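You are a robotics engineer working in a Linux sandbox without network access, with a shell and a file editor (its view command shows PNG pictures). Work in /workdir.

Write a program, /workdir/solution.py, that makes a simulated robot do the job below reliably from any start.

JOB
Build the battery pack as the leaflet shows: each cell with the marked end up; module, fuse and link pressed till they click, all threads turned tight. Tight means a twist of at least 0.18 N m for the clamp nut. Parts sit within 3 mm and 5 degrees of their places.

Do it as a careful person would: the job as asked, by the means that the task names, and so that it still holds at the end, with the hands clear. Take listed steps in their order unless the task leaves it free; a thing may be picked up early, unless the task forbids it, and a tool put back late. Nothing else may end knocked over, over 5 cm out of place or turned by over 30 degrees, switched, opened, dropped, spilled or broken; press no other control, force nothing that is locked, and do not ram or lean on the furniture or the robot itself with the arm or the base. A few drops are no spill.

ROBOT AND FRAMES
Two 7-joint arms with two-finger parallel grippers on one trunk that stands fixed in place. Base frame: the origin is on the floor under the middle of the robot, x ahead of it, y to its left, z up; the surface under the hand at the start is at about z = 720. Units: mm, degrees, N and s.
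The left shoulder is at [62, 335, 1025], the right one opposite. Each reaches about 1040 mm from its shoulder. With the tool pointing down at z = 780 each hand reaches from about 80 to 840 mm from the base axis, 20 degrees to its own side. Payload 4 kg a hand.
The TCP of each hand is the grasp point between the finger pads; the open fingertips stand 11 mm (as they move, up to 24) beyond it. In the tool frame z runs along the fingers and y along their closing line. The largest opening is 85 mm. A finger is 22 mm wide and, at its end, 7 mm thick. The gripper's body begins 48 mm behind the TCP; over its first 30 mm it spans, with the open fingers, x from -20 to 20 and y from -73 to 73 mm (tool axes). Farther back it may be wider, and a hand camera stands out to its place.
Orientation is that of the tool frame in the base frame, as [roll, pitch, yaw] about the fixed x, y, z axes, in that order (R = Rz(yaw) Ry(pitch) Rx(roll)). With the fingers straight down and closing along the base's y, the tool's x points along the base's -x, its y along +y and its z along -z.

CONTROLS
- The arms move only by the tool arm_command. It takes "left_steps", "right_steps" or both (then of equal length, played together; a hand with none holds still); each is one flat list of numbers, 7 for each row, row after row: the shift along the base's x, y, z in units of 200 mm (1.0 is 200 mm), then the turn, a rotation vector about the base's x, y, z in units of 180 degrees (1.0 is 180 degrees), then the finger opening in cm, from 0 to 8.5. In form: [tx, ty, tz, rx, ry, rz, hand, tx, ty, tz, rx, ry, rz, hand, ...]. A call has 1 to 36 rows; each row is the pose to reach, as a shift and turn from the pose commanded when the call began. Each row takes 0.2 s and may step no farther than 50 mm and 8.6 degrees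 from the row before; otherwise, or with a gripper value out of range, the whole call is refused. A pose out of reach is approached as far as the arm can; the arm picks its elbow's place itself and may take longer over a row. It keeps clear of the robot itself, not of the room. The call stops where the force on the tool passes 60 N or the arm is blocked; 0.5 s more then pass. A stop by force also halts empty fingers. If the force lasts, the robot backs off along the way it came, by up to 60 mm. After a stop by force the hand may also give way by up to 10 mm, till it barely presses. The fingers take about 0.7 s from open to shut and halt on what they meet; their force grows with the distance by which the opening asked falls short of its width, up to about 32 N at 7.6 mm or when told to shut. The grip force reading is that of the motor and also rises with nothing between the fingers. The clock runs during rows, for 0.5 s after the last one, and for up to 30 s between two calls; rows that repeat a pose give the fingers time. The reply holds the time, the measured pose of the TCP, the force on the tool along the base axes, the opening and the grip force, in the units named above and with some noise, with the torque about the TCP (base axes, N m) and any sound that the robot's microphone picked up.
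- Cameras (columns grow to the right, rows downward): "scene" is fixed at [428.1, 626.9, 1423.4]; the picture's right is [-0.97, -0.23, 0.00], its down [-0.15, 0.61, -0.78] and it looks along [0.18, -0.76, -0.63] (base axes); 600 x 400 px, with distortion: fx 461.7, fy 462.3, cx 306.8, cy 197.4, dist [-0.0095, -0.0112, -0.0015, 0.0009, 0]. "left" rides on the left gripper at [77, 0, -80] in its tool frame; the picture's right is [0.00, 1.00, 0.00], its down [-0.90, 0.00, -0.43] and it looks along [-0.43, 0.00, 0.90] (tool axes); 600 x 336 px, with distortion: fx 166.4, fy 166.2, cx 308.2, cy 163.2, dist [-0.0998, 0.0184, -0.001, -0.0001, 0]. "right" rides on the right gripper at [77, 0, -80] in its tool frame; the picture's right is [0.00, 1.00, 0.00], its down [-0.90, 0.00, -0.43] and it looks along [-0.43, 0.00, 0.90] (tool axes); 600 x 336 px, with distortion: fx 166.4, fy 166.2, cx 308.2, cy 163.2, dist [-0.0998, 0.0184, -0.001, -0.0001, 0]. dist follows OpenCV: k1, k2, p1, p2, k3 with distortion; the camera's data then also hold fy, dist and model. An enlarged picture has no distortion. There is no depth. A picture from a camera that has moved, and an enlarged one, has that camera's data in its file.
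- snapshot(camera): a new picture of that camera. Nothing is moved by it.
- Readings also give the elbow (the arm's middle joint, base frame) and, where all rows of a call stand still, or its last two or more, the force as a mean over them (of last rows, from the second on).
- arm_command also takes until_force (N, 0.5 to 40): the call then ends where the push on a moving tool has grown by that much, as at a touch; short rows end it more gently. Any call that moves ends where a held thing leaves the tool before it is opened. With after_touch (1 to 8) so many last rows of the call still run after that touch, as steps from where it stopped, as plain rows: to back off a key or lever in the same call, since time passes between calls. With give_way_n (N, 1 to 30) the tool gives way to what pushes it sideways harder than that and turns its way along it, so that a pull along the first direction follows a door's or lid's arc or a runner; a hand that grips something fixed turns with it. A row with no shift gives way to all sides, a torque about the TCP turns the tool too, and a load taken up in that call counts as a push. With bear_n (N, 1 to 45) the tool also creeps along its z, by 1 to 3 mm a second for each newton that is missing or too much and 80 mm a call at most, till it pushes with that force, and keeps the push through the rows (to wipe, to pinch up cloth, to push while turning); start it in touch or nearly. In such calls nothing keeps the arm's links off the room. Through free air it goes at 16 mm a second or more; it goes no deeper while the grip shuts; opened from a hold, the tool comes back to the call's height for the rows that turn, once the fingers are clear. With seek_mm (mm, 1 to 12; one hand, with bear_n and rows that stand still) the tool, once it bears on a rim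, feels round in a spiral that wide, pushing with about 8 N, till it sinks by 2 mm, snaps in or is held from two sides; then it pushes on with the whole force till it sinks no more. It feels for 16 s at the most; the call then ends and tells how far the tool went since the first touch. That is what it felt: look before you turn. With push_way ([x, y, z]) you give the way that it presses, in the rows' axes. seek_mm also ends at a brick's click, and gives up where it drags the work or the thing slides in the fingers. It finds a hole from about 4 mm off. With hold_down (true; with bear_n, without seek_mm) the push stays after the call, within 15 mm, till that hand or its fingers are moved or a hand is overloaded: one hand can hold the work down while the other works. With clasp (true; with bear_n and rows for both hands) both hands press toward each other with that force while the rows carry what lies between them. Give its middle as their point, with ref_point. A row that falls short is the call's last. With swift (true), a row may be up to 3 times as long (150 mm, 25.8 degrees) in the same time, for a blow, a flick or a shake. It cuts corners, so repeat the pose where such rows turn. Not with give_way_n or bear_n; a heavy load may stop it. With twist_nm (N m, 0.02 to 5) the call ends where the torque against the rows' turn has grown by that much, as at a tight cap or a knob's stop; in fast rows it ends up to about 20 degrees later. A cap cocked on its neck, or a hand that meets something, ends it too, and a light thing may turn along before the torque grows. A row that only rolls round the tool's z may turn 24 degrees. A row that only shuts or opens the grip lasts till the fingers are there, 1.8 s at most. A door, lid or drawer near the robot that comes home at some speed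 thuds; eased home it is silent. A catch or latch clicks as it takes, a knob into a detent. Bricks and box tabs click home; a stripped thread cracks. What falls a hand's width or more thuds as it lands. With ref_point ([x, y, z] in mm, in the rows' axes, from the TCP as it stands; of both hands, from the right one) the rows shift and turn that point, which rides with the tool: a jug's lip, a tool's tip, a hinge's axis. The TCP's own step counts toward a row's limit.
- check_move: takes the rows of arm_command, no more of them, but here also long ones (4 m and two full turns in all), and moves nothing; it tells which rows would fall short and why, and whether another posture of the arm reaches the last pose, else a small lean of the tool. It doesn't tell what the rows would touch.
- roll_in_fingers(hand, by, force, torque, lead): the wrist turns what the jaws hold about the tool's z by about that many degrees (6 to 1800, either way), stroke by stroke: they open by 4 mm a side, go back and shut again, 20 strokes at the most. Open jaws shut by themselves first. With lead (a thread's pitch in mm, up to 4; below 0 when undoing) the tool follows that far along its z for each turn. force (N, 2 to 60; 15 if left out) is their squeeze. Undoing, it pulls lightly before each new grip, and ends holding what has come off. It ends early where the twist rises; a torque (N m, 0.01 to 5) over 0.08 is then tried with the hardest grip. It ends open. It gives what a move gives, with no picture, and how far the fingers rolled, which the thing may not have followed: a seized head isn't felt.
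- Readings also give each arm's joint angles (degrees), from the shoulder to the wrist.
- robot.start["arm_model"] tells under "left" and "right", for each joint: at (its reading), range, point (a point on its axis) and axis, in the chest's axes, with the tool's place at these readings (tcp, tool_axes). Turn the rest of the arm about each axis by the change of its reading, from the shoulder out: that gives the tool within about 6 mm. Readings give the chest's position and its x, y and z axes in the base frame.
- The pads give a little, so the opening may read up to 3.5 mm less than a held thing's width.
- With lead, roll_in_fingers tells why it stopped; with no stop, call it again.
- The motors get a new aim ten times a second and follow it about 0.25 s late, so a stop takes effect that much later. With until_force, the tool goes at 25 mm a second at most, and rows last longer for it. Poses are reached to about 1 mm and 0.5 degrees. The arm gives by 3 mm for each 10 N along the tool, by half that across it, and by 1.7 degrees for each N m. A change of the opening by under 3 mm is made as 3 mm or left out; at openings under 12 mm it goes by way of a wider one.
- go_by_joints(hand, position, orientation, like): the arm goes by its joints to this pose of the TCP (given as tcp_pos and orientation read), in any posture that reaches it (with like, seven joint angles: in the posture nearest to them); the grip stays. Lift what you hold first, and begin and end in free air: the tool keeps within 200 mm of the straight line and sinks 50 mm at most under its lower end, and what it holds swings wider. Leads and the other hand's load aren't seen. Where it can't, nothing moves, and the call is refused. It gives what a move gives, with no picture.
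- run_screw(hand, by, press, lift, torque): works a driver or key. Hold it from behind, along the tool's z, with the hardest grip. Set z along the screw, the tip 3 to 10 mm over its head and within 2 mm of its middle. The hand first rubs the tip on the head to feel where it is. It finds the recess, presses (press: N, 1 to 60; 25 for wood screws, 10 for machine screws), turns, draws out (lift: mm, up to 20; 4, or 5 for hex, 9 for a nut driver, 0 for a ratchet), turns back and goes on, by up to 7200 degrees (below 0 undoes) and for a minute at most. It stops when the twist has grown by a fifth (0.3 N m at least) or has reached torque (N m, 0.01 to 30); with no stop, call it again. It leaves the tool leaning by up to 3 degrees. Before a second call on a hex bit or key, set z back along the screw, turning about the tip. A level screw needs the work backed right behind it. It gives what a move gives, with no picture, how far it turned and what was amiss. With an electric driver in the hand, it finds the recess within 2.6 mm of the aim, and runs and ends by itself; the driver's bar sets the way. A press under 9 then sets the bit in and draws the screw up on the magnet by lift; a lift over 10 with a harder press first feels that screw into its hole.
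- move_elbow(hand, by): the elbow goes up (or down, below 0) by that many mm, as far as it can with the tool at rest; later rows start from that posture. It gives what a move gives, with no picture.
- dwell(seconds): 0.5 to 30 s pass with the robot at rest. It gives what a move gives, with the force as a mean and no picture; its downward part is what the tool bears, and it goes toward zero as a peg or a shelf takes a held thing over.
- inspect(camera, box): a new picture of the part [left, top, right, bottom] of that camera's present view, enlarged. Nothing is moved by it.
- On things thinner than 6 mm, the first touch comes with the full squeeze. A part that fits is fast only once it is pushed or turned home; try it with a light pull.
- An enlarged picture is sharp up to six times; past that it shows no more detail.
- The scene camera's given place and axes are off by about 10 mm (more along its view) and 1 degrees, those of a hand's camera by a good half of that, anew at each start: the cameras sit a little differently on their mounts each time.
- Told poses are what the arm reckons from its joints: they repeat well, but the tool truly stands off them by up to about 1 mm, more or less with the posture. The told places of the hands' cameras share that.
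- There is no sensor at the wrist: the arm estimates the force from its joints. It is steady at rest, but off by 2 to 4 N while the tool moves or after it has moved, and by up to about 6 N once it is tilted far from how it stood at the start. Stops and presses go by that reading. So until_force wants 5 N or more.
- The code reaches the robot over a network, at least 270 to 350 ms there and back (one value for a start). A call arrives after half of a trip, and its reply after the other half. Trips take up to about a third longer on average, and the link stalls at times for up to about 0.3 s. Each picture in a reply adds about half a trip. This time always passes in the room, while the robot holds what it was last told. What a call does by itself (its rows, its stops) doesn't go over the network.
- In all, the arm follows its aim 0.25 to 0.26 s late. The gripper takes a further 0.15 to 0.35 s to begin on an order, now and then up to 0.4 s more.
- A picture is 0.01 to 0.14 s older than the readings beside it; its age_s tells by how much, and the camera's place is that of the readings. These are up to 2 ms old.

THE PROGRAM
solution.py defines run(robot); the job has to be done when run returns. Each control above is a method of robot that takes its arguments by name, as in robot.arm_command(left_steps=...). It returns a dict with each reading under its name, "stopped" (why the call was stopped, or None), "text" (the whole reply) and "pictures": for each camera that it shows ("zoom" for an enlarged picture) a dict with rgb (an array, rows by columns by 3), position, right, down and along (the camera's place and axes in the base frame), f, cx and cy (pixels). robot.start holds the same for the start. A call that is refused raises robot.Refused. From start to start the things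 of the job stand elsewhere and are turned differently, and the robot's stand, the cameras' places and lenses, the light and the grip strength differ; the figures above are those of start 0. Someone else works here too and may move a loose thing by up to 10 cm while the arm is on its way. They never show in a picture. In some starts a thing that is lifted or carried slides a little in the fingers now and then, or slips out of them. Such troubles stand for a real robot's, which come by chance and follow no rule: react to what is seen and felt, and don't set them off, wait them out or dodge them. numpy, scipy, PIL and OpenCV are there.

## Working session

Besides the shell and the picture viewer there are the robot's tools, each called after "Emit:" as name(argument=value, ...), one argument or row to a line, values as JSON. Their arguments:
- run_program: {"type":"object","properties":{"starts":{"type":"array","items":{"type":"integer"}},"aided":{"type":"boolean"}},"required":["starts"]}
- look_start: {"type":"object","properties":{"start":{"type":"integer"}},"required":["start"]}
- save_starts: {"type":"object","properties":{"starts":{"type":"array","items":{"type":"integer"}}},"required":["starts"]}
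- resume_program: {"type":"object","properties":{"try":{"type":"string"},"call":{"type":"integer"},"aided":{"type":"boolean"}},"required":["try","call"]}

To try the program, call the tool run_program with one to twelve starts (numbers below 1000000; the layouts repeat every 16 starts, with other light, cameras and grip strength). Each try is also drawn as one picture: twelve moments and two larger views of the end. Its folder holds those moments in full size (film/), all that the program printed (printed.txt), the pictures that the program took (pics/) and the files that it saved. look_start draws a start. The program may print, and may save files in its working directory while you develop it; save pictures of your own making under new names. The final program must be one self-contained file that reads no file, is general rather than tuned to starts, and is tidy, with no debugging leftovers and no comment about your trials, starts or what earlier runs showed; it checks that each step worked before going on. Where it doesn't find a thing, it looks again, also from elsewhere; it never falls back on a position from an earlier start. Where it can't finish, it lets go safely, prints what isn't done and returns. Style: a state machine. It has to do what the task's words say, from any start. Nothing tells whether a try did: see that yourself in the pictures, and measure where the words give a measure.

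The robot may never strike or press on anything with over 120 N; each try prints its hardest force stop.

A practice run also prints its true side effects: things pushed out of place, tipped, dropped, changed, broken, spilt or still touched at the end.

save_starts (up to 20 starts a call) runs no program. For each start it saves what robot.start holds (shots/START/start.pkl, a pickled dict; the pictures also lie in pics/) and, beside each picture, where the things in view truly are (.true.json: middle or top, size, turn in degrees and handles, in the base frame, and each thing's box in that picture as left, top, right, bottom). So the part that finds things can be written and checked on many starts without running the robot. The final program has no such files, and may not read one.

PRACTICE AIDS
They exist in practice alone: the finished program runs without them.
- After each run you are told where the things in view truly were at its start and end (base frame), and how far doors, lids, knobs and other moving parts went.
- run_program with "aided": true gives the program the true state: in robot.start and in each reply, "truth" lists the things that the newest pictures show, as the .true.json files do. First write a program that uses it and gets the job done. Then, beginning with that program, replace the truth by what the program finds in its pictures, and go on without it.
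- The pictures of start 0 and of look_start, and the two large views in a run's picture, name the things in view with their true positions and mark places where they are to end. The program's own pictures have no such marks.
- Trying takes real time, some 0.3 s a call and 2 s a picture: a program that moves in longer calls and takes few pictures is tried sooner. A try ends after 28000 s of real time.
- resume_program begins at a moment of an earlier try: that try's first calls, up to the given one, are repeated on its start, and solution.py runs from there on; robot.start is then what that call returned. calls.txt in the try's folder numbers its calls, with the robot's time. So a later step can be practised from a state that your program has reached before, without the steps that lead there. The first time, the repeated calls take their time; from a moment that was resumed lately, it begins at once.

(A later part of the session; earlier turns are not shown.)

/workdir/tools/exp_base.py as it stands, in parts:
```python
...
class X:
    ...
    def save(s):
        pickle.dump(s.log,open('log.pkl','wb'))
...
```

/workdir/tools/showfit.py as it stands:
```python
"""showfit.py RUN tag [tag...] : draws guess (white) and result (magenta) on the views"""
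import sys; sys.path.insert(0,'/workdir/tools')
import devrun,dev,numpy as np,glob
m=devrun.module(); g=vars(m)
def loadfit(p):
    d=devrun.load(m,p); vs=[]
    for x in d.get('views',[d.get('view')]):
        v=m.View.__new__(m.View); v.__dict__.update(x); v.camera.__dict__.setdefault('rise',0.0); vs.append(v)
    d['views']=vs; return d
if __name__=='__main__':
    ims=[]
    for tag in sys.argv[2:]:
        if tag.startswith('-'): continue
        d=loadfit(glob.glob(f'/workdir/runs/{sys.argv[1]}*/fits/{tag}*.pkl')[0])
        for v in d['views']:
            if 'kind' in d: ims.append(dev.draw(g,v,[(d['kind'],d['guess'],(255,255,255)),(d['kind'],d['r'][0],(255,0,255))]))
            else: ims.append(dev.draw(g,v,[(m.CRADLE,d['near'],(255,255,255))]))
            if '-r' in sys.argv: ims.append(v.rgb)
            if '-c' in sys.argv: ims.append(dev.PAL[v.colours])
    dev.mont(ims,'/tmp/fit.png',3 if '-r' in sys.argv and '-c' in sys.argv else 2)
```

View /tmp/fit.png

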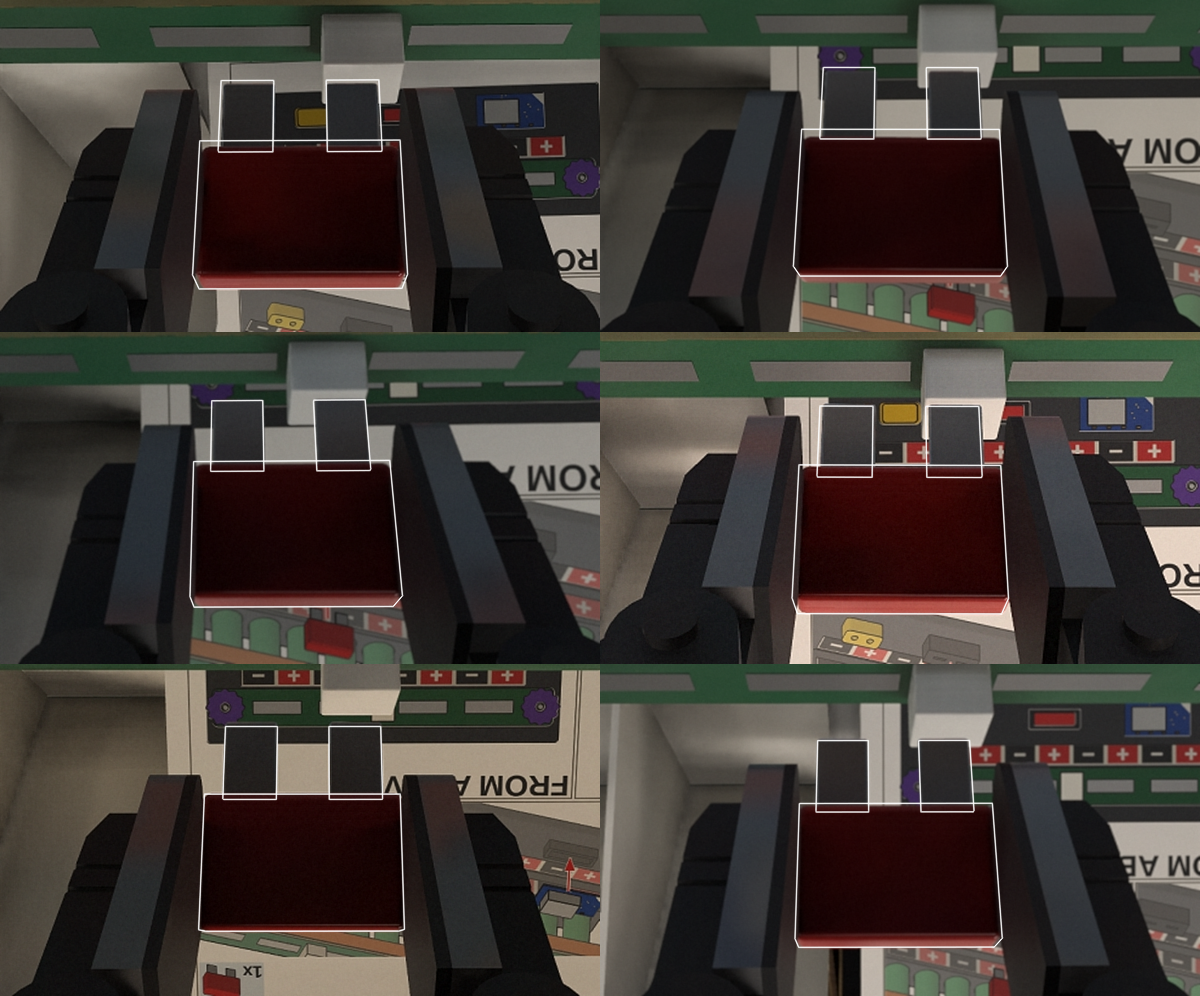

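```bash
cd /workdir
ls runs/048_start472/fits | sort -n | sed -n '/^55/p;/^63/p' ; python3 tools/showfit.py 048_start465 747_p; cp /tmp/fit.png /tmp/f1.png; python3 tools/showfit.py 048_start472 557_p; python3 -c "
from PIL import Image
a=Image.open('/tmp/f1.png');b=Image.open('/tmp/fit.png');c=Image.new('RGB',(a.width,a.height+b.height));c.paste(a,(0,0));c.paste(b,(0,a.height));c.save('/tmp/fit.png')"; grep "fit 557\|fit 638\|fit 724" runs/048_start472/log.txt
```

```text
557_p21.pkl
638_p22.pkl
  fit 557_p21 confirm nut step [ 0.32 -0.16 -1.02 -0.76 -3.85  0.4 ] [0.96 0.93] err [-0.58 -0.26 -1.25] tilt 3.4/0
  fit 638_p22 confirm nut step [ 0.26  0.38 -0.55 -4.07 -1.79 10.17] [0.95 0.92] err [-0.78 -0.17  3.87] tilt 175.8/0
  fit 724_p23 confirm nut step [ 0.25  0.18 -0.6  -0.38 -2.87  1.09] [0.94 0.95] err [-0.65 -0.03 -0.9 ] tilt 2.8/0
```

View /tmp/fit.png

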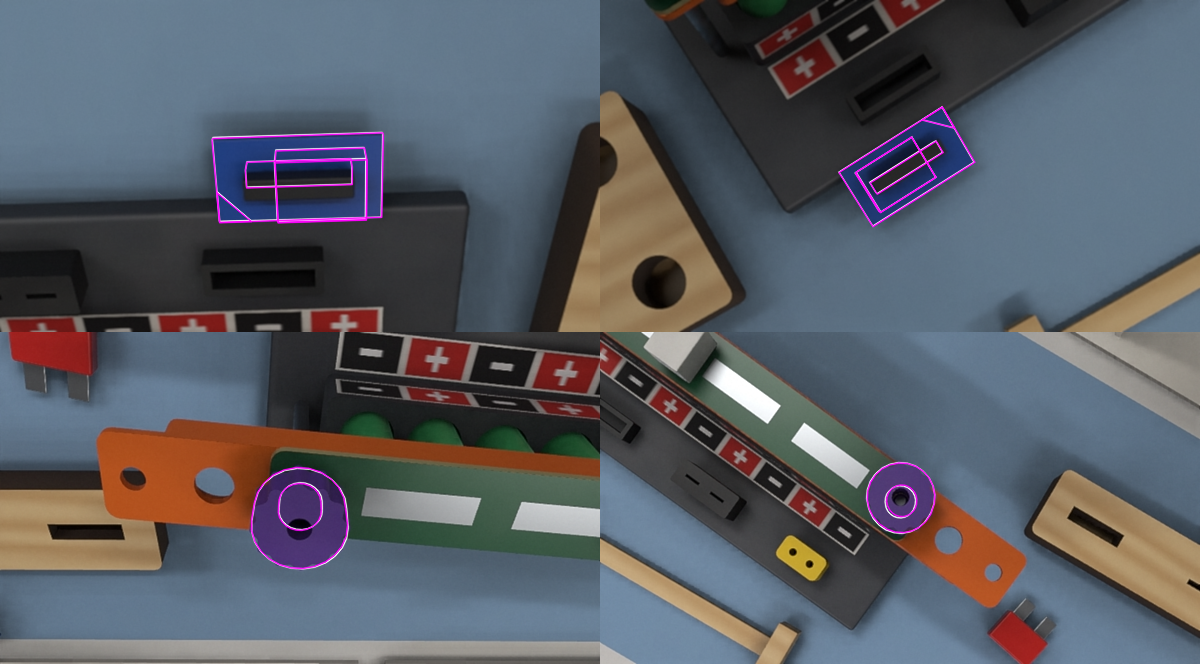

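```bash
cd /workdir; ls; wc -l src/*.py; cat src/a_base.py src/b_parts.py
```

```text
bak
pics
runs
shots
solution.py
src
start0
tools
v
   152 src/a_base.py
   203 src/b_parts.py
   106 src/c_view.py
   346 src/c_vision.py
   138 src/c_zbench.py
   239 src/d_hand.py
   225 src/e_plan.py
   172 src/f_world.py
   551 src/g_build.py
  2132 total
"""Builds the battery pack with two arms, guided by their hand cameras.

Lengths are in mm, angles in degrees, forces in N. A pose is a 4 x 4 matrix. The cradle's frame
lies in the middle of its label: x points from the sockets to the cells, y along the row, z up.
"""
import itertools
import re
from collections import Counter
from dataclasses import dataclass, field, replace
from functools import cached_property

import cv2
import numpy as np
from numpy.linalg import inv, norm
from scipy.optimize import least_squares
from scipy.spatial import cKDTree
from scipy.spatial.transform import Rotation

TABLE = 720.0
UP = np.array([0.0, 0.0, 1.0])
NO_POINTS = np.zeros((0, 3))


class Setback(Exception):
    """A step did not work; the state machine looks round and tries again."""


# ---------------------------------------------------------------- geometry

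def frame(x=0.0, y=0.0, z=0.0, roll=0.0, pitch=0.0, yaw=0.0):
    pose = np.eye(4)
    pose[:3, :3] = Rotation.from_euler("xyz", [roll, pitch, yaw], degrees=True).as_matrix()
    pose[:3, 3] = x, y, z
    return pose


def pointing(point, yaw=0.0, lean=0.0):
    """Tool pose with the fingers down; a positive lean lowers the camera's side."""
    return frame(*point, pitch=180 - lean, yaw=yaw)


def apply(pose, points):
    return np.asarray(points, float) @ pose[:3, :3].T + pose[:3, 3]


def shifted(pose, shift):
    pose = pose.copy()
    pose[:3, 3] += shift
    return pose


def stepped(pose, step):
    """The pose shifted by step[:3] and turned about its own origin by the rotation vector step[3:]."""
    pose = shifted(pose, step[:3])
    pose[:3, :3] = cv2.Rodrigues(np.radians(np.asarray(step[3:], float)))[0] @ pose[:3, :3]
    return pose


def step_between(start, end):
    turn = Rotation.from_matrix(end[:3, :3] @ start[:3, :3].T).as_rotvec(degrees=True)
    return np.r_[end[:3, 3] - start[:3, 3], turn]


def unit(vectors):
    return vectors / np.maximum(norm(vectors, axis=-1, keepdims=True), 1e-9)


def dot(a, b):
    return np.sum(a * b, axis=-1)


def angle(a, b):
    return np.degrees(np.arccos(np.clip(dot(unit(a), unit(b)), -1, 1)))


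def angle_about(axis, a, b):
    return np.degrees(np.arctan2(dot(axis, np.cross(a, b)), dot(a, b)))


def heading(pose):
    return np.degrees(np.arctan2(pose[1, 0], pose[0, 0]))


def spaced(low, high, gap):
    return np.linspace(low, high, int(np.ceil((high - low) / gap)) + 1)


def grid(*axes):
    return np.stack(np.meshgrid(*axes, indexing="ij"), -1).reshape(-1, len(axes)).astype(float)


def sample(items, most):
    return items[np.random.default_rng(0).permutation(len(items))[:most]]


def excess(value, start, span):
    """A penalty that begins at start and is 1 a span further on."""
    return np.maximum((value - start) / span, 0) ** 2


# ---------------------------------------------------------------- the gripper's shape

def tip_length(opening):
    """How far the fingertips stand beyond the TCP."""
    return np.interp(opening, [0, 20, 40, 60, 85], [24.3, 24.3, 22.8, 19.0, 11.0])


def gripper_boxes(opening, stroke=0.0):
    """Low and high corners of boxes round the gripper as it shuts by the stroke; the pads come first."""
    tip, inner = tip_length(opening - stroke), opening / 2
    finger = [[(-11, inner - stroke / 2, tip - 38), (11, inner + 7.5, tip)],
              [(-7, inner, tip - 38), (7, inner + 12.5, tip - 6.5)],
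              [(-14.5, inner, tip - 50), (14.5, inner + 32, tip - 38)],
              [(-20, max(inner - 8, 0), -50), (20, inner + 20, tip - 44)],
              [(-8, inner, -88), (8, max(63, inner + 34), tip - 50)]]
    both = [box for (x0, y0, z0), (x1, y1, z1) in finger
            for box in ([(x0, y0, z0), (x1, y1, z1)], [(x0, -y1, z0), (x1, -y0, z1)])]
    body = [[(-20, -42, -100), (20, 42, -48)], [(-38, -38, -140), (38, 38, -100)],
            [(-46, -46, -310), (46, 46, -140)], [(-55, -25, -118), (-20, 25, -82)],
            [(20, -21, -118), (98, 21, -83)], [(35, -47, -165), (80, 47, -140)]]
    return np.array(both + body, float)


def gripper_points(opening):
    return np.vstack([grid(*[spaced(low, high, 8) for low, high in box.T]) for box in gripper_boxes(opening)])


def bounds(points):
    """The box round the points, as a list of one box."""
    return np.array([[points.min(axis=0), points.max(axis=0)]])


def box_corners(boxes):
    picks = np.array(list(itertools.product((0, 1), repeat=3)))
    return boxes[:, picks, np.arange(3)].reshape(-1, 3)


def box_distance(boxes, points):
    """The smallest distance between any box and any point; negative inside."""
    if not len(points):
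        return np.inf
    beyond = np.maximum(boxes[:, None, 0] - points, points - boxes[:, None, 1])
    return (norm(np.maximum(beyond, 0), axis=2) + np.minimum(beyond.max(axis=2), 0)).min()


def crosses(boxes, eye, points):
    """Which lines of sight from the eye to the points pass through a box."""
    rays = np.where(np.abs(points - eye) < 1e-6, 1e-6, points - eye)
    cuts = (boxes[:, None] - eye) / rays[None, :, None]
    enter, leave = cuts.min(axis=2).max(axis=2), cuts.max(axis=2).min(axis=2)
    return ((enter < leave) & (enter < 1) & (leave > 0)).any(axis=0)


# ---------------------------------------------------------------- the parts' shapes

# Hue range, saturation range and value range of each colour once the mat has its known tint.
COLOURS = {
    "red": ((-20, 11), (0.42, 1), (0.1, 2)), "orange": ((11, 33), (0.6, 1), (0.2, 2)),
    "yellow": ((40, 66), (0.6, 1), (0.07, 2)), "wood": ((22, 50), (0.25, 0.6), (0.25, 2)),
    "green": ((95, 175), (0.28, 1), (0.1, 2)), "blue": ((216, 243), (0.4, 1), (0.16, 2)),
    "purple": ((246, 295), (0.3, 1), (0.12, 2)), "mat": ((190, 228), (0.2, 0.5), (0.33, 2)),
    "pale": ((-60, 300), (0, 0.2), (0.36, 2)), "dark": ((-60, 300), (0, 1), (0, 0.3)),
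}
COLOUR_CODE = {name: code for code, name in enumerate(COLOURS, 1)}
VIVID = [COLOUR_CODE[name] for name in ("red", "orange", "yellow", "green", "blue", "purple")]
MAT_TINT = np.array([110.0, 140.0, 165.0])


class Solid:
    """An upright convex prism of one colour."""

    def __init__(self, outline, bottom, top, colour):
        self.outline, self.bottom, self.top, self.colour = np.array(outline, float), bottom, top, colour
        self.corners = np.array([(*point, z) for z in (bottom, top) for point in self.outline])
        self.sides = np.roll(self.outline, -1, axis=0) - self.outline
        flanks = unit(np.c_[self.sides[:, 1], -self.sides[:, 0]])
        self.normals = np.vstack([np.c_[flanks, np.zeros(len(flanks))], UP, -UP])
        self.offsets = np.r_[dot(flanks, self.outline), top, -bottom]

    def depth(self, points):
        """How deep the points lie in the solid; negative outside."""
        return (self.offsets - points @ self.normals.T).min(axis=1)

    def entry(self, eye, rays):
        """After how many of its lengths each ray from the eye enters the solid; infinite if it misses."""
        slope = rays @ self.normals.T
        cuts = (self.offsets - self.normals @ eye) / np.where(np.abs(slope) < 1e-9, 1e-9, slope)
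        enter, leave = np.where(slope < 0, cuts, 0).max(axis=1), np.where(slope < 0, np.inf, cuts).min(axis=1)
        return np.where(enter < leave, enter, np.inf)

    def grazed(self, eye, rays):
        """Whether each ray from the eye meets the solid so slantwise that this mirrors what lies beyond."""
        points = eye + np.minimum(self.entry(eye, rays), 1e3)[:, None] * rays
        faces = np.argmin(self.offsets - points @ self.normals.T, axis=1)
        return (self.depth(points) > -0.01) & (dot(self.normals[faces], unit(rays)) > -0.3)

    def skin(self, gap, inset=0.0):
        """Points on the surface with their normals, at least inset from the rims."""
        lengths = np.r_[0, np.cumsum(norm(self.sides, axis=1))]
        along = spaced(0, lengths[-1], gap)[:-1] + inset if inset or len(self.sides) > 4 else np.concatenate(
            [spaced(low, high, gap)[:-1] for low, high in zip(lengths, lengths[1:])])
        side = np.minimum(np.searchsorted(lengths, along, "right") - 1, len(self.sides) - 1)
        rim = self.outline[side] + unit(self.sides[side]) * (along - lengths[side])[:, None]
        heights = spaced(self.bottom + inset, self.top - inset, gap) if self.top - self.bottom >= 2 * inset else []
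        face = grid(*[spaced(low + inset, max(high - inset, low + inset), gap)
                      for low, high in zip(self.outline.min(axis=0), self.outline.max(axis=0))])
        face = face[(self.offsets[:-2] - face @ self.normals[:-2, :2].T).min(axis=1) > inset - 0.01]
        layers = [(rim, z, self.normals[side]) for z in heights]
        layers += [(face, self.top, [UP] * len(face)), (face, self.bottom, [-UP] * len(face))]
        return (np.vstack([np.c_[flat, np.full(len(flat), z)] for flat, z, _ in layers]),
                np.vstack([np.reshape(normals, (-1, 3)) for _, _, normals in layers]))


def block(length, width, bottom, top, colour, x=0.0, y=0.0):
    corners = np.array([(-1, -1), (1, -1), (1, 1), (-1, 1)]) * (length / 2, width / 2)
    return Solid(corners + (x, y), bottom, top, colour)


def rod(diameter, bottom, top, colour, x=0.0, y=0.0):
    turns = np.radians(np.arange(0, 360, 15))
    return Solid(np.c_[np.cos(turns), np.sin(turns)] * diameter / 2 + (x, y), bottom, top, colour)


@dataclass(eq=False)
class Kind:
    """What a part looks like. Its frame has z up when it is built in; the first solid is its body."""
    name: str
    solids: list
    period: float = 180.0                       # it is the same after this turn about z; 0 if it is round
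    holes: list = field(default_factory=list)   # upright holes, as solids
    gap: float = 4.0                            # spacing of the points whose colours are compared
    buried: float = -np.inf                     # below this level it may be hidden in a hole
    rests: list = field(default_factory=list)   # how it is found lying: pitch, and height over the table
    lookalikes: list = field(default_factory=lambda: [np.eye(4)])   # turns that leave its outline the same
    pins: bool = False                          # whether the solids after its body are pins

    @property
    def colour(self):
        return self.solids[0].colour

    @cached_property
    def corners(self):
        return np.vstack([solid.corners for solid in self.solids])

    @cached_property
    def points(self):
        """Points all over the part, for keeping the gripper clear of it."""
        return np.vstack([solid.skin(4.0)[0] for solid in self.solids])

    @cached_property
    def spots(self):
        """Points of known colour on the outside, their normals and their colour codes."""
        found = []
        for solid in (solid for solid in self.solids if solid.colour):
            points, normals = solid.skin(min(self.gap, np.ptp(solid.corners, axis=0).max() / 5), 1.5)
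            covered = [other.depth(points + normals * 0.3) > 0 for other in self.solids if other is not solid]
            covered += [hole.depth(points) > -1.5 for hole in self.holes]
            keep = ~np.any(covered + [np.zeros(len(points), bool)], axis=0)
            found.append(np.c_[points, normals, np.full(len(points), COLOUR_CODE[solid.colour])][keep])
        found = np.vstack(found)
        return found[:, :3], found[:, 3:6], found[:, 6].astype(int)

    @cached_property
    def halo(self):
        """Points a little way off the body, where its colour must not show when seen across their normals."""
        points, normals = self.solids[0].skin(2 * self.gap)
        points = points + 6 * normals
        keep = np.all([solid.depth(points) < -3 for solid in self.solids if solid.colour], axis=0)
        if self.size[2] < 2:
            return points[keep & (normals[:, 2] == 0)], normals[keep & (normals[:, 2] == 0)] * 0.55
        return points[keep], normals[keep]

    @cached_property
    def spins(self):
        return np.array([frame(yaw=yaw) for yaw in np.arange(0, 360, self.period or 15)])

    @cached_property
    def size(self):
        return np.ptp(self.solids[0].corners, axis=0)

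    @property
    def long(self):
        return bool(self.size[1] > 100)

    def colours_along(self, eye, rays):
        """The code of the colour that each ray from the eye meets first; 0 for none. Pins mirror their body."""
        entries = [np.full(len(rays), 1e9)] + [solid.entry(eye, rays) for solid in self.solids]
        codes = [COLOUR_CODE.get(self.colour if self.pins else solid.colour, 0) for solid in self.solids]
        return np.array([0] + codes)[np.argmin(entries, axis=0)]

    def turns(self, pitch):
        """The ways in which it can lie with this pitch, as far as they look different."""
        if not self.period and pitch % 180 == 0:
            return [frame(pitch=pitch)]
        step = 4 if self.long else 15
        return [frame(pitch=pitch, yaw=yaw) for yaw in range(0, 180 if self.period == 180 else 360, step)]

    def stages(self, pose):
        """The pitches and heights at which it can be set down, those nearest to this pose first; a rod also lies."""
        level = sorted((rest for rest in self.rests[::-1] if rest[0] % 90 == 0), key=lambda rest: -rest[1])
        found = sorted(dict(level).items(), key=lambda rest: abs(rest[0] - angle(pose[:3, 2], UP)))
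        return found + [(90, self.size[0] / 2)] * bool(self.size[2] > 2 * self.size[0] and not self.period)

    def clearance(self, pose):
        """How far its lowest point lies under its origin."""
        return -(self.corners @ pose[2, :3]).min()

    @cached_property
    def falls(self):
        """How it may lie after a fall, on the table or on other things: heights, and the turns to try at each."""
        pitches = np.arange(-180, 180, 30) if self.long or self.period == 360 else np.arange(0, 181, 18)
        lowest = {pitch: self.clearance(frame(pitch=pitch)) for pitch in pitches}
        return [(height, [turn for pitch in pitches if -4 < height - lowest[pitch] < 32 for turn in self.turns(pitch)])
                for height in np.arange(min(lowest.values()), 46, 6.5)]


SLOT_Y = (np.arange(8) - 3.5) * 24.0
POSTS = (-107.0, 107.0)
ROW_X, POST_TOP, BLOCK_TOP, PLATE = 22.0, 79.0, 24.0, 12.0

CRADLE = Kind("cradle", period=360, gap=7, solids=[
    *[block(12, 21, -0.1, 0.1, "red", 0, y) for y in SLOT_Y[1::2]],
    *[block(0.2, 21, 8, 20, "red", 8, y) for y in SLOT_Y[1::2]],
    block(14, 26, 0, 10.8, "yellow", -25, -75), block(14, 36, 0, 12.6, None, -25, -12),
    block(11, 36, 0, 7.7, None, -25, 60), block(90, 240, -PLATE, -0.1, "dark", 2),
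    block(28, 196, 0, BLOCK_TOP, None, ROW_X + 0.1),
    *[rod(5.8, 0, POST_TOP, None, ROW_X, y) for y in POSTS]])
CELL = Kind(
    "cell", period=0, gap=5, buried=-12, rests=[(0, 32.5), (0, 38.5), (180, 32.5), (180, 38.5)],
    solids=[rod(18.4, -23, 23, "green"), rod(18.4, 23, 30, "red"), rod(18.4, -30, -23, "dark"),
            rod(18.4, 30, 31.5, "green"), rod(18.4, -32.3, -30, "green"), rod(15.3, 31.5, 31.7, "red"),
            rod(6.4, 31.7, 32.5, None), rod(13.8, -32.5, -32.3, "pale")])
CLAMP = Kind(
    "clamp", gap=9, rests=[(0, 12.5)],
    solids=[block(26.8, 231.6, -2.5, 0, "orange"), block(26, 194.5, -12.7, -2.5, "orange")],
    holes=[*[rod(11, -13, 0, None, 0, y) for y in SLOT_Y], *[rod(7.2, -3, 0, None, 0, y) for y in POSTS]])
STRIP = Kind(
    "contact strip", gap=7, rests=[(0, 4.5), (0, 14), (-24, 10.5), (24, 10.5), (-42, 10), (42, 10)],
    solids=[block(26.2, 231.8, -0.1, 0, "green"), block(26, 231.6, -1.6, -0.1, None), block(20, 15, 0, 12, "pale"),
            *[block(10, 34, 0, 0.1, None, 0, y) for y in (-72, -24, 24, 72)],
            *[rod(6, -4.5, -1.6, None, 0, y) for y in SLOT_Y]],
    holes=[rod(7.2, -1.6, 0, None, 0, y) for y in POSTS])
NUT = Kind(
    "nut", period=0, rests=[(0, 9.7)],
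    solids=[rod(25.5, -4.8, 4.8, "purple"), rod(12, -9.8, -4.8, None)], holes=[rod(6.7, -10, 5, None)])
MODULE = Kind(
    "guard module", period=360, gap=3, rests=[(0, 8.3), (-35, 8.5), (35, 8.5)], lookalikes=[frame(), frame(yaw=180)],
    solids=[block(24, 46, -1.6, 0, "blue"), block(17, 24, 0, 9.1, None, 0, -6), block(17, 24, 9.1, 9.2, "pale", 0, -6),
            Solid([(-12, 23), (-12, 14), (-3, 23)], 0, 0.1, "pale"), block(5, 29.5, -8.4, -1.6, None)])
FUSE = Kind(
    "fuse", rests=[(90, 4.5)], lookalikes=[frame(), frame(roll=180)], pins=True,
    solids=[block(8.6, 28.6, -9.4, 9.4, "red"), *[block(0.8, 8, -20.5, -9.4, None, 0, y) for y in (-8, 8)]])
LINK = Kind(
    "link", rests=[(90, 6)], lookalikes=[frame(roll=roll) for roll in (0, 90, 180, 270)], pins=True,
    solids=[block(11.2, 21.4, -10.5, 10.5, "yellow"), *[rod(3.6, -20.5, -10.5, None, 0, y) for y in (-5.5, 5.5)]])
```

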